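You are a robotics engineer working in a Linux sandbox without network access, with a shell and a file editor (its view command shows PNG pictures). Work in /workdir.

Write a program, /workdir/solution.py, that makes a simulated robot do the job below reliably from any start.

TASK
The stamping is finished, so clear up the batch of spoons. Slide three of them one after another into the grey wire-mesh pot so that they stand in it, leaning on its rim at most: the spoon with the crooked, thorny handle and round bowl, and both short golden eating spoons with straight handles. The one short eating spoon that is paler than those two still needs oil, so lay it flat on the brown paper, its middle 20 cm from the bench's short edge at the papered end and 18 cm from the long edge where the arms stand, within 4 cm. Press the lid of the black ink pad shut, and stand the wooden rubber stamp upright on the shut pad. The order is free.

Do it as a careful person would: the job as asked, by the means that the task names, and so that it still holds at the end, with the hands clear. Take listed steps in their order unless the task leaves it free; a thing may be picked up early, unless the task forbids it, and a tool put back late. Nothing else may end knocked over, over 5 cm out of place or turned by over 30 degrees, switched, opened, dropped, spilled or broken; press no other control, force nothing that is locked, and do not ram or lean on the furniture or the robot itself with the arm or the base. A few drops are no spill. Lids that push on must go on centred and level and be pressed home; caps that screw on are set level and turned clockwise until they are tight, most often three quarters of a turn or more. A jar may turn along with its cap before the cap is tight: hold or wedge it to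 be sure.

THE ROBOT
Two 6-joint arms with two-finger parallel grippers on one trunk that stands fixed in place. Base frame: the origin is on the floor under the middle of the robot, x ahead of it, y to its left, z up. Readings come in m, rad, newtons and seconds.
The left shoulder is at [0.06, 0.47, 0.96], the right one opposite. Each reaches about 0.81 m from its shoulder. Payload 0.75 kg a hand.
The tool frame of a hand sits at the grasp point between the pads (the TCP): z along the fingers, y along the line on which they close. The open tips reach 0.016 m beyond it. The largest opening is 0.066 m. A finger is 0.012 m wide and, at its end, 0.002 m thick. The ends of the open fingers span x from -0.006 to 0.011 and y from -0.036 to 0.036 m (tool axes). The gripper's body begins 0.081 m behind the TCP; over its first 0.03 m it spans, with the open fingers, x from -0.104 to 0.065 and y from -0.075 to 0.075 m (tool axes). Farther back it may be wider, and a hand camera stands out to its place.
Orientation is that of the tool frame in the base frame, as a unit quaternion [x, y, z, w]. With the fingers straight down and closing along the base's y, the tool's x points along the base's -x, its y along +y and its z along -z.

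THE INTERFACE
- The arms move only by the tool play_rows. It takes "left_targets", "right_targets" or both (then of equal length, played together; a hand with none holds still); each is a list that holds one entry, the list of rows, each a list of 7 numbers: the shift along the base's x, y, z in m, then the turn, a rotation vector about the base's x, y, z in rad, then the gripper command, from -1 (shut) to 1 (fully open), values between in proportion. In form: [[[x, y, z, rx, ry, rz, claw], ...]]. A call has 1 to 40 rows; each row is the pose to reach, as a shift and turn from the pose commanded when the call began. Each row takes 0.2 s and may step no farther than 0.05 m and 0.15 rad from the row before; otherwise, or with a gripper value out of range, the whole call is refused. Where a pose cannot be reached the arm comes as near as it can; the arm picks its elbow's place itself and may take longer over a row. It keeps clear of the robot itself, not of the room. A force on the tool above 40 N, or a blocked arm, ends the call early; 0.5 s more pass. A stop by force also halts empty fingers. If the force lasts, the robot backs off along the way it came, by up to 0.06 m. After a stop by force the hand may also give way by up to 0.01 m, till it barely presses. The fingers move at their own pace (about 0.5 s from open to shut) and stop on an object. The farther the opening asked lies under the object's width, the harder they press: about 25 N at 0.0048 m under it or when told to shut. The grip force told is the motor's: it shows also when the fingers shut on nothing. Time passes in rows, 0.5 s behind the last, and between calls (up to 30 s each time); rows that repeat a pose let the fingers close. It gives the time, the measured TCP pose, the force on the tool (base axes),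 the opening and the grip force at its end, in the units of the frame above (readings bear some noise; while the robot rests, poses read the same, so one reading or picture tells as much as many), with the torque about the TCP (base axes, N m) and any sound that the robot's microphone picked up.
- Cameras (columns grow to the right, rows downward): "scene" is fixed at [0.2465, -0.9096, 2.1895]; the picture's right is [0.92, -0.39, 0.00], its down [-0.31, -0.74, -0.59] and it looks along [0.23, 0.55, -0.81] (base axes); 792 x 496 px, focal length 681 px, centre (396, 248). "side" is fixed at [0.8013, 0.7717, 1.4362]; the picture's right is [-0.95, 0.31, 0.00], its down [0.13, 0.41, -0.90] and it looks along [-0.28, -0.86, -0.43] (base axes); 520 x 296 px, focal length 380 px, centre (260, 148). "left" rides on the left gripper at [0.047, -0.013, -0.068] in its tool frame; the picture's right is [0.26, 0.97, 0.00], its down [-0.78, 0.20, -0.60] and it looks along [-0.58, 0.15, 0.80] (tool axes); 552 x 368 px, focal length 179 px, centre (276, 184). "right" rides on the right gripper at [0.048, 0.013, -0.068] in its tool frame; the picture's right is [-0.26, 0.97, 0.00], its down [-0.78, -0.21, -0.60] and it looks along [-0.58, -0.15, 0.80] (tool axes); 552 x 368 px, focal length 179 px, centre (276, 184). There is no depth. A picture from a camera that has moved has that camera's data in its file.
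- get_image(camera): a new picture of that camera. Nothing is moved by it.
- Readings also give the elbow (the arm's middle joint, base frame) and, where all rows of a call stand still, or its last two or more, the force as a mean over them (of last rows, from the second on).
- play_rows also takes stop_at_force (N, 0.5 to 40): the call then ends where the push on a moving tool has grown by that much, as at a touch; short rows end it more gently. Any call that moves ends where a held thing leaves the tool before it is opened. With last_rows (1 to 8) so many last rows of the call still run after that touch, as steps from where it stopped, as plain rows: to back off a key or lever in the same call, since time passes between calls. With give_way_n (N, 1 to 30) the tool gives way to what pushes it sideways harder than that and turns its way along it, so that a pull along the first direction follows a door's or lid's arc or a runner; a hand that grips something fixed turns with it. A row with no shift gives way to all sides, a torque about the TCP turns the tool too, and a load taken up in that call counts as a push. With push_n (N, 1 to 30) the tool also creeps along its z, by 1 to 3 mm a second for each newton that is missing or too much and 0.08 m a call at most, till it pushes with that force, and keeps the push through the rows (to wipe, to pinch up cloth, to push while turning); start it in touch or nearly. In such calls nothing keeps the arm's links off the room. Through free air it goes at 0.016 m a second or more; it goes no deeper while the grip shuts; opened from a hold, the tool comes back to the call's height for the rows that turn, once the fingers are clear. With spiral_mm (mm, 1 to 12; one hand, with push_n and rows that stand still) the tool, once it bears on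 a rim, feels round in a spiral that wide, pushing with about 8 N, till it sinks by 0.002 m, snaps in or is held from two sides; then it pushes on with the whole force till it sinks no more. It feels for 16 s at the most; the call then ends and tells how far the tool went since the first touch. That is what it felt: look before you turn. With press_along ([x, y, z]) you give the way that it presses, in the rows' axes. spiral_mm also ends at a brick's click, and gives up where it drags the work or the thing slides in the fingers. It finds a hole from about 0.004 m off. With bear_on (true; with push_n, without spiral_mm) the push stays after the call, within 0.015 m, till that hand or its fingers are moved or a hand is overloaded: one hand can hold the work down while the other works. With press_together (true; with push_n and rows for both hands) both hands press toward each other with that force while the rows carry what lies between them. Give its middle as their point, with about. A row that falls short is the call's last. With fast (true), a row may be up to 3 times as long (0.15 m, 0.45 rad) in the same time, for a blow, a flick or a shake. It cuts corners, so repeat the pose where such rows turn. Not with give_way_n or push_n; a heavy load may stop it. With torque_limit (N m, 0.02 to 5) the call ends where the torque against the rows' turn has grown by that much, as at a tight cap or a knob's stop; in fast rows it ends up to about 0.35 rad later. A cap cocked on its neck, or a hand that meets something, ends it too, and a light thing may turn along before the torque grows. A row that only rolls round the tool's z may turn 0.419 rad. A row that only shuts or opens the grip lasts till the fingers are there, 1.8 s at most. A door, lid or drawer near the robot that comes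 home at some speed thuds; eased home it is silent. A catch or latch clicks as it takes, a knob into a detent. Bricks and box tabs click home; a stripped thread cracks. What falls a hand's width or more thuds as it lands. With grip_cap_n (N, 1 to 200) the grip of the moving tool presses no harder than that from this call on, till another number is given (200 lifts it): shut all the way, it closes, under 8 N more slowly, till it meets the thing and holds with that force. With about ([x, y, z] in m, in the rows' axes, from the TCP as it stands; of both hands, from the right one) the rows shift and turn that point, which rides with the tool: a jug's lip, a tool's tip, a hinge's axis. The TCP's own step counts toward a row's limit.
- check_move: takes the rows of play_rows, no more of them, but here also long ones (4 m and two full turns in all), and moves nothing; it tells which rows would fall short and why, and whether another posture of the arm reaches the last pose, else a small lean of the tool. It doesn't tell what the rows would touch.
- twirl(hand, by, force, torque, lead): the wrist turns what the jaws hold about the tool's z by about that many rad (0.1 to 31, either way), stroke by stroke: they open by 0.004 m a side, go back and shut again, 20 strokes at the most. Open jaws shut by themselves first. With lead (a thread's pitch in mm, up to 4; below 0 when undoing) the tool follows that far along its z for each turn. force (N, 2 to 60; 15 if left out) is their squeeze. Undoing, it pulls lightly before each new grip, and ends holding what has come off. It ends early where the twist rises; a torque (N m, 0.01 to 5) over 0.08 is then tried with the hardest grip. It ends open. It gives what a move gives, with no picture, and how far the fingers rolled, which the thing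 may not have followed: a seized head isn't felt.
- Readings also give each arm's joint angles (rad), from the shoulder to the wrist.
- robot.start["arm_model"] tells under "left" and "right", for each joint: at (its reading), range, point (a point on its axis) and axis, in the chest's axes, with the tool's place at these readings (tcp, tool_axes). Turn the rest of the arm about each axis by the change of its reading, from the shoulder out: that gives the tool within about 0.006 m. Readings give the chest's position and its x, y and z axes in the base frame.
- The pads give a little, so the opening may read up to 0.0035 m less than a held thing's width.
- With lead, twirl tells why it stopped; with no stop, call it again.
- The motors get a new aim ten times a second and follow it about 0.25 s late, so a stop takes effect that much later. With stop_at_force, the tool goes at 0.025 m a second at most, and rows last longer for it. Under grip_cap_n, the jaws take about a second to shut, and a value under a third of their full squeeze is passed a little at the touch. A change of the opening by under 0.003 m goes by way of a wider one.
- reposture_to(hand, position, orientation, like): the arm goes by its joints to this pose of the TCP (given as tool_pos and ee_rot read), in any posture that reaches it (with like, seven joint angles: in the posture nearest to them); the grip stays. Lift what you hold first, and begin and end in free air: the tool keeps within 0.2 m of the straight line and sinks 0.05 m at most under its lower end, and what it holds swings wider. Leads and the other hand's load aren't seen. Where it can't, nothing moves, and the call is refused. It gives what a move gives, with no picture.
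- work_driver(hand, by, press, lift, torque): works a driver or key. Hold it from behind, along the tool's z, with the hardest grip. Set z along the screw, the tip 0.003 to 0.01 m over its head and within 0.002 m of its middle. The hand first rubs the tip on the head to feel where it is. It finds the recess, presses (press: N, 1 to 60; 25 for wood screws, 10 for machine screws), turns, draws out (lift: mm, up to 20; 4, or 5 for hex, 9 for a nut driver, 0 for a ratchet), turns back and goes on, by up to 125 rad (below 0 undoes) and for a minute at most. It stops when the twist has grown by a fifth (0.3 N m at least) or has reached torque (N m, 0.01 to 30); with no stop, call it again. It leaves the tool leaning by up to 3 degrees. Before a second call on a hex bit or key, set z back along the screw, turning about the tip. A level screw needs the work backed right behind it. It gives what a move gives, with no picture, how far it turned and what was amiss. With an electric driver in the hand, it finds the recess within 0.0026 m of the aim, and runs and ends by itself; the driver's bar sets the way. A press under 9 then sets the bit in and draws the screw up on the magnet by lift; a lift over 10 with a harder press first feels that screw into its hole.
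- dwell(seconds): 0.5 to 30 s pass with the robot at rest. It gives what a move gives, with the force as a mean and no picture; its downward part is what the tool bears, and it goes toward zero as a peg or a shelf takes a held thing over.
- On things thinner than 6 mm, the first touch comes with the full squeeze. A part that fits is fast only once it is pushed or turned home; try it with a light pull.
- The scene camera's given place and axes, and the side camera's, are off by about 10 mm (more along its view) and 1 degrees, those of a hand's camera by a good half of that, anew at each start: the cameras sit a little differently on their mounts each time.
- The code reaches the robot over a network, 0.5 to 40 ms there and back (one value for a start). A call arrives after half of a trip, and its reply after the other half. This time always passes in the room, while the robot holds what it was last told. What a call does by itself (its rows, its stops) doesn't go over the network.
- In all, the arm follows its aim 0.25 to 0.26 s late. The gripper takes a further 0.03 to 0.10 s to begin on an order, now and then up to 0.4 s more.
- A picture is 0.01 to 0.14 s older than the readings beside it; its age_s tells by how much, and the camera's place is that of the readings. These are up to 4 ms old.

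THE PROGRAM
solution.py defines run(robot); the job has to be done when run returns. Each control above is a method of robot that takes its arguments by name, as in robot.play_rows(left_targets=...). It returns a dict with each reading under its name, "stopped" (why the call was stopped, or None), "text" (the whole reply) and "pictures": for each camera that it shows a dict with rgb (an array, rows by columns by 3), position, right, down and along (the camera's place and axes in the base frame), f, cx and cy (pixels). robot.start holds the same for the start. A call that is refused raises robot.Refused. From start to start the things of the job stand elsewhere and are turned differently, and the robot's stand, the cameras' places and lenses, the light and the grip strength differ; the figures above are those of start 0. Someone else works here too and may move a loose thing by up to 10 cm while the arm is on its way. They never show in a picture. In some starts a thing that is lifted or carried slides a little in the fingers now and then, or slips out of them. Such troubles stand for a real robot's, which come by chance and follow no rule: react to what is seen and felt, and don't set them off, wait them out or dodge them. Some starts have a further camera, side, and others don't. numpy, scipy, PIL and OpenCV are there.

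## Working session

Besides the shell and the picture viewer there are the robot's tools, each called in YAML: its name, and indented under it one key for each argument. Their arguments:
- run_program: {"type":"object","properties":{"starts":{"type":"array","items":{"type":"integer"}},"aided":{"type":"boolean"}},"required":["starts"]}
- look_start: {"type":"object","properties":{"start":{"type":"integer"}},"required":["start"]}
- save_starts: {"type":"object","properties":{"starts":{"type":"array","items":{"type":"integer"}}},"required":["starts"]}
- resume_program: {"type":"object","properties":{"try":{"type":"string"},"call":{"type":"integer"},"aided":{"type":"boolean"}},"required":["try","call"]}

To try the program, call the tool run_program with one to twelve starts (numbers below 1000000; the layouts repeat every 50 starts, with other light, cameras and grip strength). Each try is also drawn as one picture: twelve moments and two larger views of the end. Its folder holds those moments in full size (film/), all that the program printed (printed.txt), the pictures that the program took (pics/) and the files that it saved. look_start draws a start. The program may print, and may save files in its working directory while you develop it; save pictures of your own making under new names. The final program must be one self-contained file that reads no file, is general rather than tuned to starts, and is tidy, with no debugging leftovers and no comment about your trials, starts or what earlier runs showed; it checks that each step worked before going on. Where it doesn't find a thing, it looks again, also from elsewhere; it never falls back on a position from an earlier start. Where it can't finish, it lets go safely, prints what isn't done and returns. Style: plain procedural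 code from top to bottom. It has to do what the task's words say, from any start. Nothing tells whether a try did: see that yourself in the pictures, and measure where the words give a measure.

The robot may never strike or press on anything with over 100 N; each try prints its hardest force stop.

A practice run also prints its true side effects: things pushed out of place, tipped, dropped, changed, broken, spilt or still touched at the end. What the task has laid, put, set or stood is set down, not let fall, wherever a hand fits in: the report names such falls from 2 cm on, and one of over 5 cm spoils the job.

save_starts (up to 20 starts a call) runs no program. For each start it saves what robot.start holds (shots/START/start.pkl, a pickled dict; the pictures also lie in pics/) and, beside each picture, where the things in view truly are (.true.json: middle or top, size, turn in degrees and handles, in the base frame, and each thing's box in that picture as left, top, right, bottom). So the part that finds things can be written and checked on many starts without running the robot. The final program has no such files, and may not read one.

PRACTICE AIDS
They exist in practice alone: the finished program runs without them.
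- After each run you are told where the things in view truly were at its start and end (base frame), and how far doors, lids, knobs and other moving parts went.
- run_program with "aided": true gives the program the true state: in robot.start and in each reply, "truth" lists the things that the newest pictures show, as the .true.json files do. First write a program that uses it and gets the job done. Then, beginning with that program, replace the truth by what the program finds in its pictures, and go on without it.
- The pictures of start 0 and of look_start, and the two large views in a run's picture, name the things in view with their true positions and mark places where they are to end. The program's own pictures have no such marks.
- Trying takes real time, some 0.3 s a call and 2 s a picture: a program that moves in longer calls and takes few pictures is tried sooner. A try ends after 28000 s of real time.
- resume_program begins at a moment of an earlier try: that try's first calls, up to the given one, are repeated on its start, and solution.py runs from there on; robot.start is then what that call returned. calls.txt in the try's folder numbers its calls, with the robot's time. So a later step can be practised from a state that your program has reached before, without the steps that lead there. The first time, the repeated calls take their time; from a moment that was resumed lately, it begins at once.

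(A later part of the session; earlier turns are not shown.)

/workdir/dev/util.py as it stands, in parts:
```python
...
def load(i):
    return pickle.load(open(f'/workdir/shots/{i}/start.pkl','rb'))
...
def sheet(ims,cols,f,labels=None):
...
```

run_program:
  starts: [2,3,6,9]
  aided: true

```text
start 2: the program ran to its end; ended at 357 s after 195 calls; force stops 0; side effects: none; picture: runs/012_start2/film.png
truly, at the start (base frame, m): round thorn spoon middle [0.581, -0.17, 0.889], turned 162.0 degrees; brush pot top [0.404, -0.044, 0.884], turned -80.0 degrees; finished eating spoon middle [0.533, 0.083, 0.886], turned -116.0 degrees; finished eating spoon middle [0.49, -0.259, 0.886], turned 0.0 degrees; sanded eating spoon middle [0.49, -0.319, 0.886], turned 0.0 degrees; papered oiling area top [0.73, -0.12, 0.88], turned 90.0 degrees; ink pad lid middle [0.495, 0.284, 0.924], turned to 103.6 degrees (shut 0.0, open 180.0); rubber stamp middle [0.317, 0.231, 0.919], turned 55.0 degrees; ink pad middle [0.444, 0.291, 0.889], turned -96.0 degrees; oil pump middle [0.474, 0.4, 1.074], slid to -0.0 (shut 0.0, open 0.013); brush pot middle [0.404, -0.044, 0.929], turned -80.0 degrees; oil jar middle [0.687, 0.075, 0.912], turned 52.0 degrees
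truly, at the end (base frame, m): round thorn spoon middle [0.435, -0.052, 0.969], turned 8.0 degrees; brush pot top [0.401, -0.046, 0.884], turned -79.0 degrees; finished eating spoon middle [0.407, -0.065, 0.961], turned -32.0 degrees; finished eating spoon middle [0.417, -0.03, 0.964], turned 15.0 degrees; sanded eating spoon middle [0.469, -0.158, 0.886], turned -105.0 degrees; papered oiling area top [0.73, -0.12, 0.88], turned 90.0 degrees; ink pad lid middle [0.496, 0.284, 0.924], turned to 104.9 degrees (shut 0.0, open 180.0); rubber stamp middle [0.441, 0.288, 0.935], turned 38.0 degrees; ink pad middle [0.444, 0.291, 0.889], turned -96.0 degrees; oil pump middle [0.474, 0.4, 1.074], slid to -0.0 (shut 0.0, open 0.013); warming plate plug middle [0.365, 0.66, 0.975], turned 90.0 degrees; warming plate cord middle [0.4, 0.612, 0.894]; brush pot middle [0.401, -0.046, 0.929], turned -79.0 degrees
truly, parts that move: ink pad lid turns from 0 (shut) to 180 (open) degrees: 103.6 at the start, 103.6 to 104.9 on the way, 104.9 at the end; oil pump slides from 0 (shut) to 13 (open) mm: -0 at the start, -0 to -0 on the way, -0 at the end
 spoon off [ -5.  -1. -16.] rel [31. -4. 87.] tilt 90 pot yaw -80.0
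  t=166 moved golden spoon 1 [0. 0. 0.] yaw -116.0 tilt 1 ['<lambda>', 'pot_spoon', 'pick_up', 'approach', 'look']
  held golden spoon 1 left off [ 0.  6. -0.] tilt 81 believed 81.0 gap 0.0209
  potted golden spoon 1 off [ 5. 17. -2.] rel [ 12. -14.  85.] tilt 53 pot yaw -80.0
  held golden spoon 2 right off [-2.  2. -3.] tilt 79 believed 78.0 gap 0.0211
  potted golden spoon 2 off [-0. -9. -0.] rel [16. 16. 84.] tilt 67 pot yaw -79.0
  t=291 moved pale spoon [-1.  5.  0.] yaw -105.0 tilt 0 ['<module>', 'run', 'lay_pale_spoon', 'lay_down', 'look']
  held stamp left off [-4.  3.  0.] tilt 6 believed 1.0 gap 0.0277
  t=311 moved pad [0. 0. 0.] yaw -96.0 tilt 2 ['_run_code', '<module>', 'run', 'stand_stamp', 'look']
  t=318 moved pad [0. 0. 0.] yaw -96.0 tilt 2 ['_run_code', '<module>', 'run', 'stand_stamp', 'look']
  t=318 moved stamp [-2. -3. -1.] yaw 38.0 tilt 2 ['_run_code', '<module>', 'run', 'stand_stamp', 'look']

start 3: the program ran to its end; ended at 346 s after 196 calls; force stops 0; side effects: none; picture: runs/012_start3/film.png
truly, at the start (base frame, m): round thorn spoon middle [0.581, -0.07, 0.889], turned 162.0 degrees; brush pot top [0.467, 0.07, 0.884], turned -73.0 degrees; finished eating spoon middle [0.49, 0.161, 0.886], turned 0.0 degrees; finished eating spoon middle [0.49, -0.159, 0.886], turned 0.0 degrees; sanded eating spoon middle [0.49, -0.219, 0.886], turned 0.0 degrees; papered oiling area top [0.73, -0.02, 0.88], turned 90.0 degrees; ink pad lid middle [0.502, 0.274, 0.924], turned to 100.5 degrees (shut 0.0, open 180.0); rubber stamp middle [0.353, 0.303, 0.919], turned -79.0 degrees; ink pad middle [0.551, 0.277, 0.887], turned 93.0 degrees; brush pot middle [0.467, 0.07, 0.929], turned -73.0 degrees; oil pump middle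 [0.474, 0.5, 1.074], slid to -0.0 (shut 0.0, open 0.013); oil jar middle [0.687, 0.175, 0.912], turned 52.0 degrees; oil jar lid middle [0.675, 0.435, 0.885], turned 90.0 degrees
truly, at the end (base frame, m): round thorn spoon middle [0.489, 0.101, 0.967], turned 33.0 degrees; brush pot top [0.459, 0.087, 0.884], turned -72.0 degrees; finished eating spoon middle [0.487, 0.137, 0.886], turned -27.0 degrees; finished eating spoon middle [0.481, 0.078, 0.966], turned 17.0 degrees; sanded eating spoon middle [0.481, -0.056, 0.886], turned -156.0 degrees; papered oiling area top [0.73, -0.02, 0.88], turned 90.0 degrees; ink pad lid middle [0.556, 0.272, 0.895], turned to -0.0 degrees (shut 0.0, open 180.0); rubber stamp middle [0.56, 0.278, 0.936], turned -180.0 degrees; ink pad middle [0.556, 0.272, 0.887], turned 90.0 degrees; oil pump middle [0.474, 0.5, 1.074], slid to -0.0 (shut 0.0, open 0.013); brush pot middle [0.46, 0.087, 0.929], turned -72.0 degrees; warming plate plug middle [0.365, 0.76, 0.975], turned 90.0 degrees
truly, parts that move: ink pad lid turns from 0 (shut) to 180 (open) degrees: 100.5 at the start, -0 to 100.5 on the way, -0 at the end; oil pump slides from 0 (shut) to 13 (open) mm: -0 at the start, -0 to -0 on the way, -0 at the end
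=190 moved pot [-4.  7.  0.] yaw -73.0 tilt 0 ['_run_code', '<module>', 'run', 'retruth', 'look']
TROUBLE t=190 golden spoon 1 no way was found to take the golden spoon 1 to the pot
    then finished eating spoon [0.486, 0.135, 0.886] -27.0 0 [0.88, 0.893] 
    then finished eating spoon [0.476, -0.143, 0.886] -2.0 0 [0.88, 0.892] 
  t=228 moved pot [1. 4. 0.] yaw -74.0 tilt 0 ['run', '<lambda>', 'pot_spoon', 'slide_into_pot', 'look']
  held golden spoon 2 right off [ 1.  1. -3.] tilt 80 believed 80.0 gap 0.0217
  potted golden spoon 2 off [-4.  8. -1.] rel [ 22. -10.  86.] tilt 73 pot yaw -72.0
  t=262 moved pale spoon [ 1. -5.  0.] yaw -7.0 tilt 1 ['run', 'lay_pale_spoon', 'pick_up', 'approach', 'look']
  t=281 moved pale spoon [11.  4.  0.] yaw -156.0 tilt 0 ['<module>', 'run', 'lay_pale_spoon', 'lay_down', 'look']
  held stamp left off [4. 4. 1.] tilt 5 believed 2.0 gap 0.0283
  t=306 moved stamp [4. 6. 0.] yaw -180.0 tilt 0 ['_run_code', '<module>', 'run', 'stand_stamp', 'look']

start 6: the program ran to its end; ended at 367 s after 213 calls; force stops 0; side effects: none; picture: runs/012_start6/film.png
truly, at the start (base frame, m): round thorn spoon middle [0.631, -0.12, 0.889], turned 162.0 degrees; brush pot top [0.457, -0.02, 0.884], turned -163.0 degrees; finished eating spoon middle [0.54, 0.111, 0.886], turned 0.0 degrees; finished eating spoon middle [0.54, -0.209, 0.886], turned 0.0 degrees; sanded eating spoon middle [0.54, -0.269, 0.886], turned 0.0 degrees; papered oiling area top [0.78, -0.07, 0.88], turned 90.0 degrees; ink pad lid middle [0.561, 0.289, 0.924], turned to 100.5 degrees (shut 0.0, open 180.0); rubber stamp middle [0.401, 0.305, 0.919], turned 40.0 degrees; ink pad middle [0.558, 0.338, 0.887], turned -176.0 degrees; brush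 pot middle [0.457, -0.02, 0.929], turned -163.0 degrees; oil pump middle [0.524, 0.45, 1.074], slid to -0.0 (shut 0.0, open 0.013)
truly, at the end (base frame, m): round thorn spoon middle [0.488, -0.025, 0.967], turned 6.0 degrees; brush pot top [0.456, -0.029, 0.884], turned -162.0 degrees; finished eating spoon middle [0.567, 0.029, 0.886], turned 17.0 degrees; finished eating spoon middle [0.475, -0.043, 0.964], turned -10.0 degrees; sanded eating spoon middle [0.524, -0.127, 0.886], turned -118.0 degrees; papered oiling area top [0.78, -0.07, 0.88], turned 90.0 degrees; ink pad lid middle [0.561, 0.289, 0.924], turned to 100.5 degrees (shut 0.0, open 180.0); rubber stamp middle [0.554, 0.333, 0.933], turned 102.0 degrees; ink pad middle [0.558, 0.338, 0.887], turned -176.0 degrees; oil pump middle [0.524, 0.45, 1.074], slid to -0.0 (shut 0.0, open 0.013); warming plate plug middle [0.415, 0.71, 0.975], turned 90.0 degrees; warming plate cord middle [0.45, 0.662, 0.894]
truly, parts that move: ink pad lid turns from 0 (shut) to 180 (open) degrees: 100.5 at the start, 100.5 to 100.5 on the way, 100.5 at the end; oil pump slides from 0 (shut) to 13 (open) mm: -0 at the start, -0 to -0 on the way, -0 at the end
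oved pale spoon [ 4. -5.  0.] yaw 0.0 tilt 0 ['_run_code', '<module>', 'run', 'retruth', 'look']
  t=212 moved pot [ 0. -6.  0.] yaw -163.0 tilt 0 ['_run_code', '<module>', 'run', 'retruth', 'look']
TROUBLE t=212 golden spoon 1 no way was found to take the golden spoon 1 to the pot
    then finished eating spoon [0.568, 0.03, 0.887] 17.0 2 [0.879, 0.894] 
    then finished eating spoon [0.543, -0.216, 0.886] -4.0 0 [0.88, 0.892] 
  t=225 moved golden spoon 1 [0. 0. 0.] yaw 17.0 tilt 2 ['_run_code', '<module>', 'run', 'retruth', 'look']
  held golden spoon 2 right off [ 2. -7. -5.] tilt 77 believed 78.0 gap 0.0225
  potted golden spoon 2 off [-7.  4.  4.] rel [  8. -22.  88.] tilt 73 pot yaw -162.0
  t=299 moved pale spoon [  3. -11.   0.] yaw -118.0 tilt 0 ['<module>', 'run', 'lay_pale_spoon', 'lay_down', 'look']
  held stamp left off [-1. -4.  0.] tilt 4 believed 2.0 gap 0.0278
  t=330 moved stamp [-4. -4. -2.] yaw 102.0 tilt 0 ['_run_code', '<module>', 'run', 'stand_stamp', 'look']

start 9: the program ran to its end; ended at 324 s after 172 calls; force stops 0; side effects: none; picture: runs/012_start9/film.png
truly, at the start (base frame, m): round thorn spoon middle [0.568, 0.03, 0.889], turned 89.0 degrees; brush pot top [0.365, 0.088, 0.884], turned 71.0 degrees; finished eating spoon middle [0.429, 0.241, 0.886], turned 150.0 degrees; finished eating spoon middle [0.408, -0.045, 0.886], turned -175.0 degrees; sanded eating spoon middle [0.475, -0.18, 0.886], turned -3.0 degrees; papered oiling area top [0.73, 0.03, 0.88], turned 90.0 degrees; ink pad lid middle [0.503, 0.319, 0.924], turned to 100.5 degrees (shut 0.0, open 180.0); rubber stamp middle [0.316, 0.368, 0.919], turned -13.0 degrees; ink pad middle [0.487, 0.365, 0.887], turned -161.0 degrees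; brush pot middle [0.365, 0.088, 0.929], turned 71.0 degrees; oil pump middle [0.474, 0.55, 1.074], slid to -0.0 (shut 0.0, open 0.013); oil jar middle [0.687, 0.225, 0.912], turned 52.0 degrees
truly, at the end (base frame, m): round thorn spoon middle [0.397, 0.095, 0.967], turned 17.0 degrees; brush pot top [0.366, 0.088, 0.884], turned 72.0 degrees; finished eating spoon middle [0.372, 0.11, 0.962], turned 24.0 degrees; finished eating spoon middle [0.382, 0.078, 0.966], turned -9.0 degrees; sanded eating spoon middle [0.466, -0.009, 0.886], turned -104.0 degrees; papered oiling area top [0.73, 0.03, 0.88], turned 90.0 degrees; ink pad lid middle [0.487, 0.365, 0.895], turned to -0.0 degrees (shut 0.0, open 180.0); rubber stamp middle [0.483, 0.364, 0.936], turned -73.0 degrees; ink pad middle [0.487, 0.365, 0.887], turned -161.0 degrees; oil pump middle [0.474, 0.55, 1.074], slid to -0.0 (shut 0.0, open 0.013); brush pot middle [0.366, 0.088, 0.929], turned 72.0 degrees
truly, parts that move: ink pad lid turns from 0 (shut) to 180 (open) degrees: 100.5 at the start, -0 to 100.5 on the way, -0 at the end; oil pump slides from 0 (shut) to 13 (open) mm: -0 at the start, -0 to -0 on the way, -0 at the end
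  held thorn spoon left off [-7.  1. -0.] tilt 84 believed 81.0 gap 0.0091
  potted thorn spoon off [ -5.   2. -16.] rel [31.  6. 87.] tilt 92 pot yaw 72.0
  t=131 moved golden spoon 1 [0. 0. 0.] yaw 149.0 tilt 1 ['<lambda>', 'pot_spoon', 'pick_up', 'approach', 'look']
  held golden spoon 1 left off [-3.  1. -5.] tilt 79 believed 79.0 gap 0.0224
  potted golden spoon 1 off [-5. -5. -2.] rel [ 6. 22. 82.] tilt 65 pot yaw 72.0
  held golden spoon 2 right off [-3.  6. -0.] tilt 80 believed 79.0 gap 0.0215
  potted golden spoon 2 off [-7.  8.  2.] rel [ 16. -10.  86.] tilt 55 pot yaw 72.0
  t=242 moved pale spoon [0. 0. 0.] yaw -3.0 tilt 1 ['run', 'lay_pale_spoon', 'pick_up', 'approach', 'look']
  t=260 moved pale spoon [-3.  4.  0.] yaw -104.0 tilt 0 ['<module>', 'run', 'lay_pale_spoon', 'lay_down', 'look']
  held stamp left off [-3. -1. -0.] tilt 2 believed 2.0 gap 0.0295
  t=287 moved stamp [-5. -2. -1.] yaw -73.0 tilt 0 ['_run_code', '<module>', 'run', 'stand_stamp', 'look']
```

```bash
cd /workdir; for d in runs/012_*; do echo $d; grep -v "^ *$" $d/printed.txt | cut -c1-220; done
```

```text
runs/012_start2
TROUBLE t=37 pad the left arm cannot reach its goal
    then ink pad lid [0.495, 0.284, 0.924] None None None 103.6
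    then ink pad [0.444, 0.291, 0.889] -96.0 2 [0.88, 0.898] 
  t=70 moved golden spoon 1 [0. 0. 0.] yaw -116.0 tilt 1 ['_run_code', '<module>', 'run', 'retruth', 'look']
  t=70 moved pad [0. 0. 0.] yaw -96.0 tilt 2 ['_run_code', '<module>', 'run', 'retruth', 'look']
TROUBLE t=70 pad the left arm cannot reach its goal
    then ink pad lid [0.495, 0.284, 0.924] None None None 103.6
    then ink pad [0.444, 0.291, 0.889] -96.0 2 [0.88, 0.898] 
  t=85 moved golden spoon 1 [0. 0. 0.] yaw -116.0 tilt 1 ['_run_code', '<module>', 'run', 'retruth', 'look']
  t=85 moved pad [0. 0. 0.] yaw -96.0 tilt 2 ['_run_code', '<module>', 'run', 'retruth', 'look']
TROUBLE t=85 pad the left arm cannot reach its goal
    then ink pad lid [0.495, 0.284, 0.924] None None None 103.6
    then ink pad [0.444, 0.291, 0.889] -96.0 2 [0.88, 0.898] 
  t=99 moved golden spoon 1 [0. 0. 0.] yaw -116.0 tilt 1 ['_run_code', '<module>', 'run', 'retruth', 'look']
  t=99 moved pad [0. 0. 0.] yaw -96.0 tilt 2 ['_run_code', '<module>', 'run', 'retruth', 'look']
  held thorn spoon right off [-5.  4. -4.] tilt 81 believed 81.0 gap 0.0087
  potted thorn spoon off [ -5.  -1. -16.] rel [31. -4. 87.] tilt 90 pot yaw -80.0
  t=166 moved golden spoon 1 [0. 0. 0.] yaw -116.0 tilt 1 ['<lambda>', 'pot_spoon', 'pick_up', 'approach', 'look']
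  held golden spoon 1 left off [ 0.  6. -0.] tilt 81 believed 81.0 gap 0.0209
  potted golden spoon 1 off [ 5. 17. -2.] rel [ 12. -14.  85.] tilt 53 pot yaw -80.0
  held golden spoon 2 right off [-2.  2. -3.] tilt 79 believed 78.0 gap 0.0211
  potted golden spoon 2 off [-0. -9. -0.] rel [16. 16. 84.] tilt 67 pot yaw -79.0
  t=291 moved pale spoon [-1.  5.  0.] yaw -105.0 tilt 0 ['<module>', 'run', 'lay_pale_spoon', 'lay_down', 'look']
  held stamp left off [-4.  3.  0.] tilt 6 believed 1.0 gap 0.0277
  t=311 moved pad [0. 0. 0.] yaw -96.0 tilt 2 ['_run_code', '<module>', 'run', 'stand_stamp', 'look']
  t=318 moved pad [0. 0. 0.] yaw -96.0 tilt 2 ['_run_code', '<module>', 'run', 'stand_stamp', 'look']
  t=318 moved stamp [-2. -3. -1.] yaw 38.0 tilt 2 ['_run_code', '<module>', 'run', 'stand_stamp', 'look']
runs/012_start3
  t=73 moved pad [  4. -10.   0.] yaw 93.0 tilt 0 ['_run_code', '<module>', 'run', 'shut_lid', 'look']
  held thorn spoon right off [ 7. -2.  6.] tilt 79 believed 78.0 gap 0.006
  potted thorn spoon off [ -1.  -7. -14.] rel [26. 19. 87.] tilt 87 pot yaw -73.0
TROUBLE t=148 golden spoon 1 the golden spoon 1 is not in the left hand
    then finished eating spoon [0.49, 0.146, 0.886] -8.0 0 [0.88, 0.893] 
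    then finished eating spoon [0.491, -0.16, 0.886] 0.0 0 [0.88, 0.893] 
  t=162 moved golden spoon 1 [ -2. -13.   0.] yaw -12.0 tilt 0 ['_run_code', '<module>', 'run', 'retruth', 'look']
  t=162 moved golden spoon 2 [-5.  5.  0.] yaw -1.0 tilt 0 ['_run_code', '<module>', 'run', 'retruth', 'look']
  t=162 moved pale spoon [-8.  8.  0.] yaw -1.0 tilt 0 ['_run_code', '<module>', 'run', 'retruth', 'look']
  t=162 moved pot [-3.  8.  0.] yaw -74.0 tilt 0 ['_run_code', '<module>', 'run', 'retruth', 'look']
TROUBLE t=176 golden spoon 1 the golden spoon 1 is not in the left hand
    then finished eating spoon [0.488, 0.137, 0.886] -11.0 0 [0.88, 0.893] 
    then finished eating spoon [0.485, -0.154, 0.886] -1.0 0 [0.88, 0.892] 
  t=190 moved golden spoon 1 [ -2. -13.   0.] yaw -27.0 tilt 0 ['_run_code', '<module>', 'run', 'retruth', 'look']
  t=190 moved golden spoon 2 [-9. 11.  0.] yaw -2.0 tilt 0 ['_run_code', '<module>', 'run', 'retruth', 'look']
  t=190 moved pale spoon [-10.  11.   0.] yaw -2.0 tilt 0 ['_run_code', '<module>', 'run', 'retruth', 'look']
  t=190 moved pad [1. 5. 0.] yaw 91.0 tilt 0 ['_run_code', '<module>', 'run', 'retruth', 'look']
  t=190 moved pot [-4.  7.  0.] yaw -73.0 tilt 0 ['_run_code', '<module>', 'run', 'retruth', 'look']
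TROUBLE t=190 golden spoon 1 no way was found to take the golden spoon 1 to the pot
    then finished eating spoon [0.486, 0.135, 0.886] -27.0 0 [0.88, 0.893] 
    then finished eating spoon [0.476, -0.143, 0.886] -2.0 0 [0.88, 0.892] 
  t=228 moved pot [1. 4. 0.] yaw -74.0 tilt 0 ['run', '<lambda>', 'pot_spoon', 'slide_into_pot', 'look']
  held golden spoon 2 right off [ 1.  1. -3.] tilt 80 believed 80.0 gap 0.0217
  potted golden spoon 2 off [-4.  8. -1.] rel [ 22. -10.  86.] tilt 73 pot yaw -72.0
  t=262 moved pale spoon [ 1. -5.  0.] yaw -7.0 tilt 1 ['run', 'lay_pale_spoon', 'pick_up', 'approach', 'look']
  t=281 moved pale spoon [11.  4.  0.] yaw -156.0 tilt 0 ['<module>', 'run', 'lay_pale_spoon', 'lay_down', 'look']
  held stamp left off [4. 4. 1.] tilt 5 believed 2.0 gap 0.0283
  t=306 moved stamp [4. 6. 0.] yaw -180.0 tilt 0 ['_run_code', '<module>', 'run', 'stand_stamp', 'look']
runs/012_start6
TROUBLE t=36 pad the left arm cannot reach its goal
    then ink pad lid [0.561, 0.289, 0.924] None None None 100.5
    then ink pad [0.558, 0.338, 0.887] -176.0 0 [0.88, 0.894] 
TROUBLE t=69 pad the left arm cannot reach its goal
    then ink pad lid [0.561, 0.289, 0.924] None None None 100.5
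    then ink pad [0.558, 0.338, 0.887] -176.0 0 [0.88, 0.894] 
TROUBLE t=82 pad the left arm cannot reach its goal
    then ink pad lid [0.561, 0.289, 0.924] None None None 100.5
    then ink pad [0.558, 0.338, 0.887] -176.0 0 [0.88, 0.894] 
  held thorn spoon right off [-5. -4.  2.] tilt 84 believed 83.0 gap 0.007
  potted thorn spoon off [ -4.  -5. -16.] rel [30.  8. 87.] tilt 90 pot yaw -163.0
TROUBLE t=169 golden spoon 1 the left arm was stopped: stopped in row 9 (left hand): the held thing left the tool; the commanded pose is now the measured one
    then finished eating spoon [0.561, 0.045, 0.886] 20.0 0 [0.88, 0.893] 
    then finished eating spoon [0.54, -0.209, 0.886] 0.0 0 [0.88, 0.893] 
  t=183 moved golden spoon 1 [ 21. -66.   0.] yaw 20.0 tilt 0 ['_run_code', '<module>', 'run', 'retruth', 'look']
TROUBLE t=198 golden spoon 1 the left arm was stopped: stopped in row 3 (left hand): the held thing left the tool; the commanded pose is now the measured one
    then finished eating spoon [0.568, 0.03, 0.887] 17.0 2 [0.879, 0.894] 
    then finished eating spoon [0.543, -0.216, 0.886] -4.0 0 [0.88, 0.892] 
  t=212 moved golden spoon 1 [  7. -15.   0.] yaw 17.0 tilt 2 ['_run_code', '<module>', 'run', 'retruth', 'look']
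  t=212 moved golden spoon 2 [ 3. -7.  0.] yaw -4.0 tilt 0 ['_run_code', '<module>', 'run', 'retruth', 'look']
  t=212 moved pale spoon [ 4. -5.  0.] yaw 0.0 tilt 0 ['_run_code', '<module>', 'run', 'retruth', 'look']
  t=212 moved pot [ 0. -6.  0.] yaw -163.0 tilt 0 ['_run_code', '<module>', 'run', 'retruth', 'look']
TROUBLE t=212 golden spoon 1 no way was found to take the golden spoon 1 to the pot
    then finished eating spoon [0.568, 0.03, 0.887] 17.0 2 [0.879, 0.894] 
    then finished eating spoon [0.543, -0.216, 0.886] -4.0 0 [0.88, 0.892] 
  t=225 moved golden spoon 1 [0. 0. 0.] yaw 17.0 tilt 2 ['_run_code', '<module>', 'run', 'retruth', 'look']
  held golden spoon 2 right off [ 2. -7. -5.] tilt 77 believed 78.0 gap 0.0225
  potted golden spoon 2 off [-7.  4.  4.] rel [  8. -22.  88.] tilt 73 pot yaw -162.0
  t=299 moved pale spoon [  3. -11.   0.] yaw -118.0 tilt 0 ['<module>', 'run', 'lay_pale_spoon', 'lay_down', 'look']
  held stamp left off [-1. -4.  0.] tilt 4 believed 2.0 gap 0.0278
  t=330 moved stamp [-4. -4. -2.] yaw 102.0 tilt 0 ['_run_code', '<module>', 'run', 'stand_stamp', 'look']
runs/012_start9
  held thorn spoon left off [-7.  1. -0.] tilt 84 believed 81.0 gap 0.0091
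  potted thorn spoon off [ -5.   2. -16.] rel [31.  6. 87.] tilt 92 pot yaw 72.0
  t=131 moved golden spoon 1 [0. 0. 0.] yaw 149.0 tilt 1 ['<lambda>', 'pot_spoon', 'pick_up', 'approach', 'look']
  held golden spoon 1 left off [-3.  1. -5.] tilt 79 believed 79.0 gap 0.0224
  potted golden spoon 1 off [-5. -5. -2.] rel [ 6. 22. 82.] tilt 65 pot yaw 72.0
  held golden spoon 2 right off [-3.  6. -0.] tilt 80 believed 79.0 gap 0.0215
  potted golden spoon 2 off [-7.  8.  2.] rel [ 16. -10.  86.] tilt 55 pot yaw 72.0
  t=242 moved pale spoon [0. 0. 0.] yaw -3.0 tilt 1 ['run', 'lay_pale_spoon', 'pick_up', 'approach', 'look']
  t=260 moved pale spoon [-3.  4.  0.] yaw -104.0 tilt 0 ['<module>', 'run', 'lay_pale_spoon', 'lay_down', 'look']
  held stamp left off [-3. -1. -0.] tilt 2 believed 2.0 gap 0.0295
  t=287 moved stamp [-5. -2. -1.] yaw -73.0 tilt 0 ['_run_code', '<module>', 'run', 'stand_stamp', 'look']
```

```bash
cd /workdir/dev; cat > show.py <<'EOF'
from util import *
import sys
def logof(run): return pickle.load(open(f'/workdir/runs/{run}/log.pkl','rb'))
if __name__=='__main__':
    LOG,ARM,STATE=logof(sys.argv[1])
    if len(sys.argv)==2:
        for i,l in enumerate(LOG): print(i,'%.0f'%l['time'],l['view']['camera'],l['stack'][-2],[h for h in l['held'] if l['held'][h]],end=' | ')
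    else:
        I=list(map(int,sys.argv[2:])); sheet([LOG[i]['view']['rgb'] for i in I],2,'/tmp/a.png',I)
EOF
python show.py 012_start9; python show.py 012_start9 12 15 19 22 26 29; for r in 012_start3 012_start6; do python chk.py $r | cut -c1-110 | head -16; done
```

```text
0 3 right begin [] | 1 9 right begin [] | 2 13 right begin [] | 3 17 right begin [] | 4 22 left begin [] | 5 27 left begin [] | 6 32 left begin [] | 7 36 left begin [] | 8 37 scene begin [] | 9 62 left approach [] | 10 73 left shut_lid [] | 11 79 left approach [] | 12 100 right slide_into_pot ['left'] | 13 100 scene slide_into_pot ['left'] | 14 108 right slide_into_pot [] | 15 115 left slide_into_pot [] | 16 115 scene slide_into_pot [] | 17 131 left approach [] | 18 154 right slide_into_pot ['left'] | 19 154 scene slide_into_pot ['left'] | 20 162 right slide_into_pot [] | 21 171 left slide_into_pot [] | 22 171 scene slide_into_pot [] | 23 192 right approach [] | 24 213 left slide_into_pot ['right'] | 25 213 scene slide_into_pot ['right'] | 26 221 left slide_into_pot [] | 27 228 right slide_into_pot [] | 28 228 scene slide_into_pot [] | 29 242 right approach [] | 30 254 right lay_down ['right'] | 31 260 right lay_down [] | 32 271 left approach [] | 33 280 left stand_stamp ['left'] | 34 287 left stand_stamp [] | 35 292 right run [] | 36 299 right run [] | 37 309 left run [] | 38 316 left run [] | 39 324 scene run [] | right [-0.7  -0.08 -0.25  0.67  2.89 -3.71] [-0.66 -0.18 -0.32  0.91  3.15 -3.66] [ 0.0489  0.0185 -0.0717]
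left [ 0.59  0.37 -0.38 -0.92  1.55 -1.09] [ 0.61  0.44 -0.31 -0.84  1.53 -1.29] [ 0.0456 -0.0143 -0.0766]
right  n 92 err [-5.4 -1.1  0.8] [ 0.33  0.26 -0.12] reg [-4.9 -2.   1.3]
right  n 91 err [-4.2  1.5  1.9] [-0.38 -0.58 -0.3 ] reg [-5.6  1.5  1.9]
right  n 83 err [ -7.2 -11.1  -5. ] [ 1.26  0.01 -0.39] reg [ -6.7 -10.   -4.7]
right  n 32 err [-0.1  3.3 14.2] [-0.82  1.17 -0.18] reg [ 0.5  2.9 13.6]
left  n 93 err [-2.9  0.1 -0.2] [-0.03  0.02 -0.23] reg [-3.1  0.2 -0.2]
left  n 133 err [-4.5  0.2 -0.5] [-0.16 -0.23 -0.42] reg [-4.4  1.1 -0.1]
left  n 248 err [-3.1 -0.6 -0.3] [-0.04  0.03 -0.15] reg [-2.9 -0.9 -0.1]
left  n 71 err [-3.2  1.2 -0.8] [-0.17 -0.08 -0.03] reg [-2.7  1.7 -0.9]
left  n 96 err [-2.2 -0.6 -1.7] [-0.06  0.26 -0.21] reg [-2.5 -0.4 -0.2]
left  n 150 err [-2.3 -1.3 -0.6] [ 0.11  0.18 -0.14] reg [-2.5 -1.3 -0. ]
right  n 155 err [-2.1 -2.   1.6] [ 0.13 -0.24 -0.44] reg [-4.4 -0.4  0.3]
left  n 95 err [-2.9 -1.8 -2.1] [-0.03  0.   -0.5 ] reg [-3.  -0.9 -0.3]
left  n 88 err [-2.5 -0.4 -3.8] [-0.24  0.   -0.44] reg [-2.9 -0.1 -1.8]
right  n 163 err [-2.4 -0.2  0.7] [-0.22 -0.49 -0.57] reg [-4.2  0.3  0.3]
right [ 0.49  0.95 -1.68 -0.23  0.51  0.15] [ 0.6   0.98 -1.77  0.46 -0.19  0.65] [ 0.0546  0.0107 -0.0756]
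left [ 0.01  0.32 -0.82 -1.51  1.97  0.49] [ 0.    0.29 -0.84 -1.56  2.03  0.41] [ 0.0491 -0.0146 -0.0738]
right  n 71 err [3.8 4.2 1.1] [ 0.14 -0.17  0.48] reg [3.7 3.9 1. ]
right  n 116 err [ 3.9  3.8 -0.8] [-0.23  0.21  0.84] reg [3.6 4.  0.7]
right  n 93 err [ 5.6 -2.6 -2.2] [1.13 0.14 0.34] reg [ 6.1 -2.1 -1.6]
right  n 27 err [3.6 9.  9.8] [-1.31 -0.25  0.24] reg [ 3.   9.1 10. ]
left  n 61 err [1.2 3.4 1.3] [0.08 0.04 0.59] reg [1.  3.6 1.7]
left  n 126 err [0.8 5.  0.6] [-0.16 -0.08  0.26] reg [1.  5.8 0.9]
left  n 197 err [-2.5  6.6  1.2] [-0.13 -0.12  0.75] reg [-2.   6.3  0.8]
left  n 28 err [-5.3  6.7 -1.9] [-0.31 -0.55  0.47] reg [-5.4  7.1 -1.9]
right  n 66 err [3.1 4.  0.4] [ 0.17 -0.36  0.36] reg [2.6 3.9 0.1]
left  n 59 err [1.2 2.1 1.6] [ 0.13 -0.03  0.73] reg [1.1 2.3 1.5]
right  n 69 err [3.9 3.4 0.6] [ 0.26 -0.21  0.41] reg [3.  3.5 0.8]
left  n 62 err [0.6 2.3 1.3] [ 0.13 -0.18  0.66] reg [0.7 2.4 1.2]
right  n 65 err [3.3 3.3 0.9] [ 0.15 -0.3   0.4 ] reg [2.9 3.6 0.1]
left  n 64 err [1.7 2.3 1.6] [ 0.14 -0.04  0.8 ] reg [1.4 2.4 1.5]
```

View /tmp/a.png

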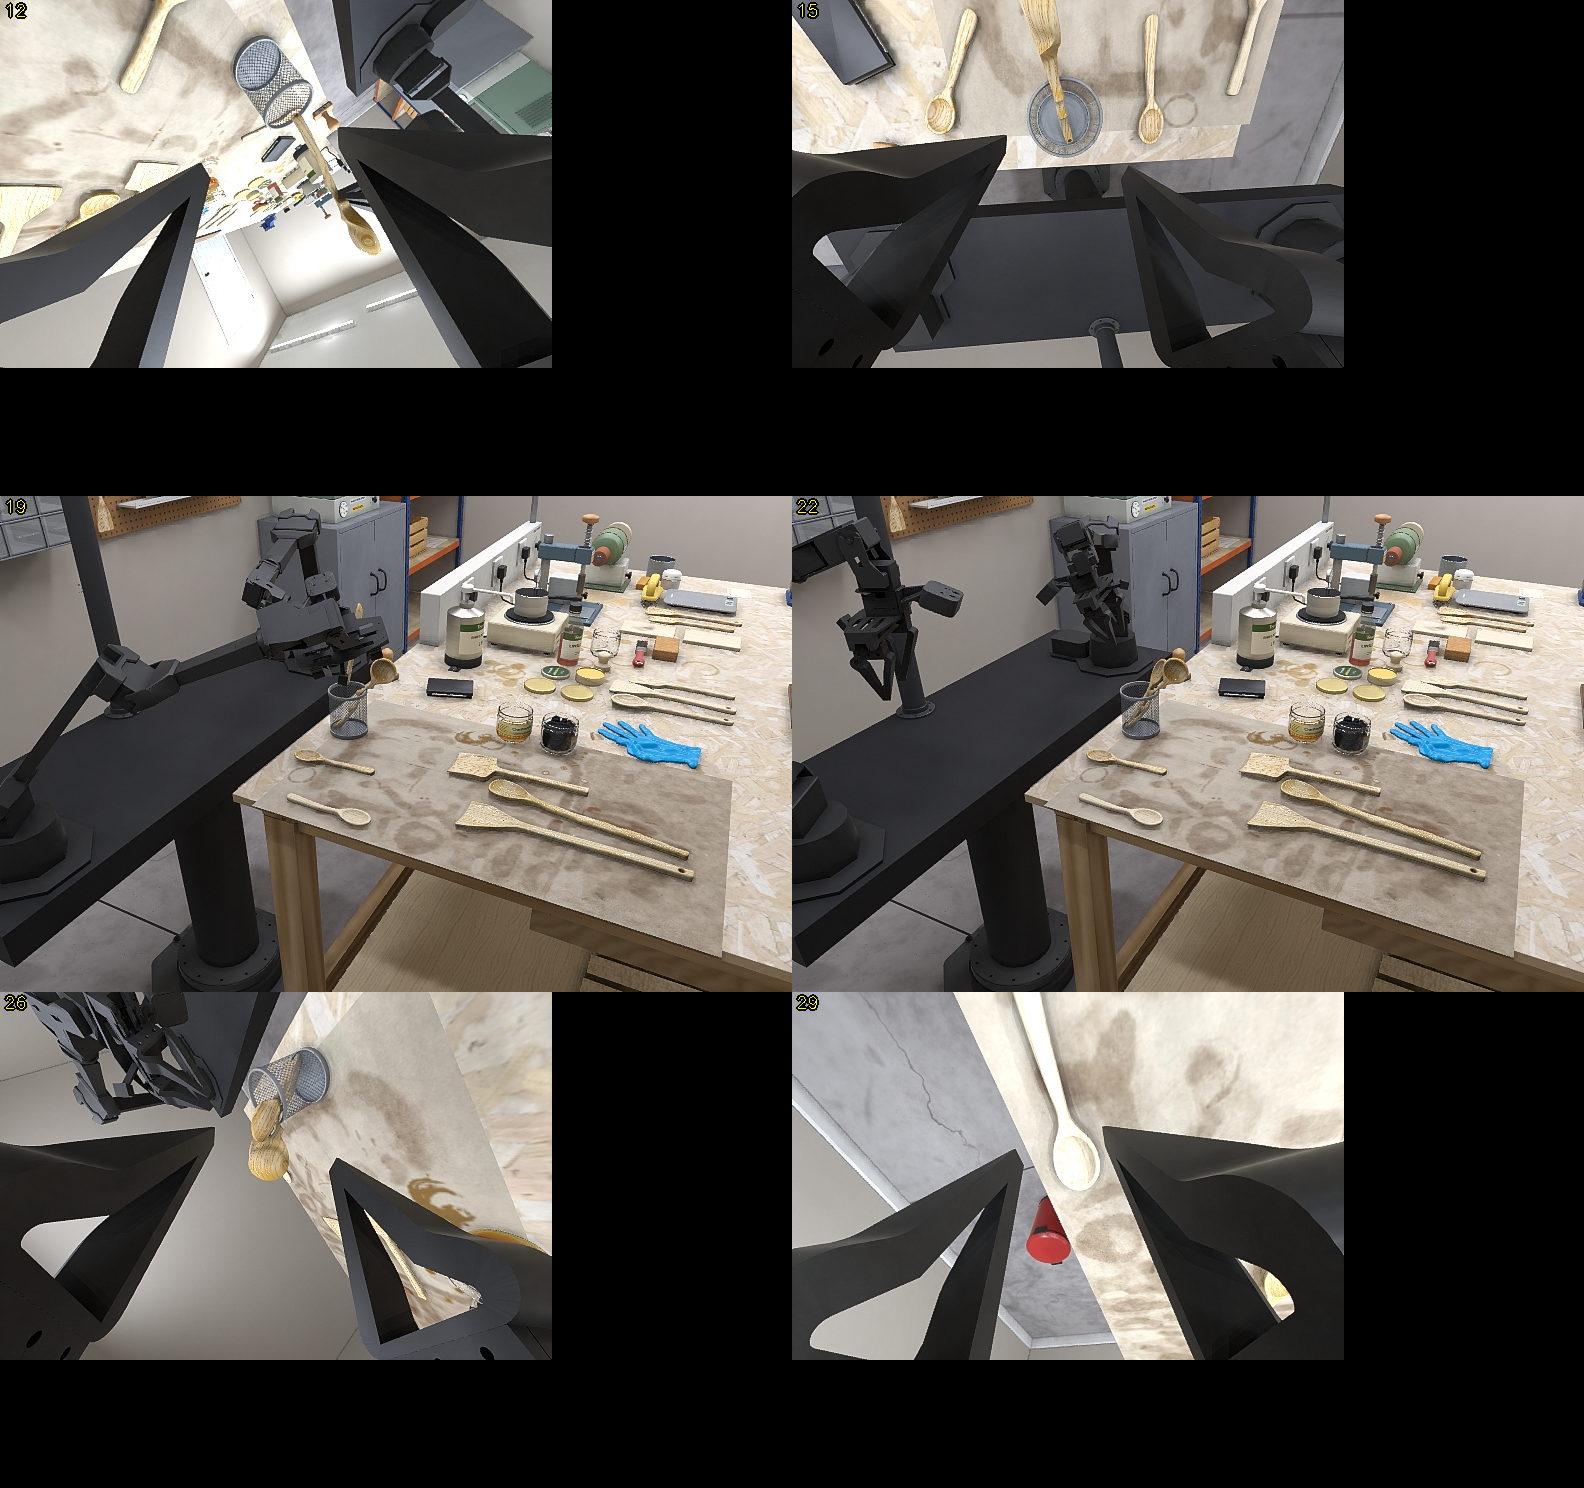

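```bash
cd /workdir/dev && ls -la . parts && cat build.sh
```

```text
.:
total 99040
drwxr-xr-x 3 agent agent     4096 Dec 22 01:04 .
drwxr-xr-x 7 agent agent     4096 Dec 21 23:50 ..
-rw-r--r-- 1 agent agent     1388 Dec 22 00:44 aid.py
-rw-r--r-- 1 agent agent     3264 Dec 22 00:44 aided1.py
-rwxr-xr-x 1 agent agent      151 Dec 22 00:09 build.sh
-rw-r--r-- 1 agent agent     1289 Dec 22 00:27 chk.py
-rw-r--r-- 1 agent agent  6097898 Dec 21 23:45 close.pkl
-rw-r--r-- 1 agent agent      306 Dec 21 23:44 closeup.py
-rw-r--r-- 1 agent agent     2213 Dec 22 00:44 devlog.py
-rw-r--r-- 1 agent agent      200 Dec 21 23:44 finger.npy
-rw-r--r-- 1 agent agent     3970 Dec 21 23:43 fingerfit.py
-rw-r--r-- 1 agent agent     1861 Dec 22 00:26 fit2.py
-rw-r--r-- 1 agent agent     1972 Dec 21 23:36 fiterr.py
-rw-r--r-- 1 agent agent      627 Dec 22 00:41 fr.py
-rw-r--r-- 1 agent agent      539 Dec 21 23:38 fric.py
-rw-r--r-- 1 agent agent     1077 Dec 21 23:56 fric2.py
-rw-r--r-- 1 agent agent     1494 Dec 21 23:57 fric3.py
-rw-r--r-- 1 agent agent  1005818 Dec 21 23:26 gt.pkl
-rw-r--r-- 1 agent agent     2458 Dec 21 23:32 gthand.py
-rw-r--r-- 1 agent agent     3838 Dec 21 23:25 gtmap.py
-rw-r--r-- 1 agent agent 88089444 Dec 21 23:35 hand_gt.pkl
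-rw-r--r-- 1 agent agent     1469 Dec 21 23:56 hull.py
-rw-r--r-- 1 agent agent  2480336 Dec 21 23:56 hull0.npy
-rw-r--r-- 1 agent agent  3564608 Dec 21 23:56 hull1.npy
-rw-r--r-- 1 agent agent     1081 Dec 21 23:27 kin.py
drwxr-xr-x 2 agent agent     4096 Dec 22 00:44 parts
-rw-r--r-- 1 agent agent     3426 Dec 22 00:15 phys1.py
-rw-r--r-- 1 agent agent     3834 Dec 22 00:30 phys2.py
-rw-r--r-- 1 agent agent      448 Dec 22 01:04 show.py
-rw-r--r-- 1 agent agent      989 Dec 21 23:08 show_truth.py
-rw-r--r-- 1 agent agent    47691 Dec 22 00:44 sol.py
-rw-r--r-- 1 agent agent     1478 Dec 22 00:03 t_cal.py
-rw-r--r-- 1 agent agent     1051 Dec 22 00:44 t_plan.py
-rw-r--r-- 1 agent agent     1596 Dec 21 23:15 util.py

parts:
total 68
drwxr-xr-x 2 agent agent  4096 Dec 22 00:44 .
drwxr-xr-x 3 agent agent  4096 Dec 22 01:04 ..
-rw-r--r-- 1 agent agent  5965 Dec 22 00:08 10_head.py
-rw-r--r-- 1 agent agent 11574 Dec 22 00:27 20_camera.py
-rw-r--r-- 1 agent agent  6893 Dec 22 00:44 25_shapes.py
-rw-r--r-- 1 agent agent  4811 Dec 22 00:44 30_move.py
-rw-r--r-- 1 agent agent  1222 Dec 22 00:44 35_survey.py
-rw-r--r-- 1 agent agent  9558 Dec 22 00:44 50_plan.py
-rw-r--r-- 1 agent agent  6280 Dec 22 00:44 60_steps.py
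#!/bin/bash
cd /workdir/dev; cat parts/[0-9]*.py > ../solution.py; cat ../solution.py aid.py > sol.py
for f in "$@"; do cat $f >> ../solution.py; done
```

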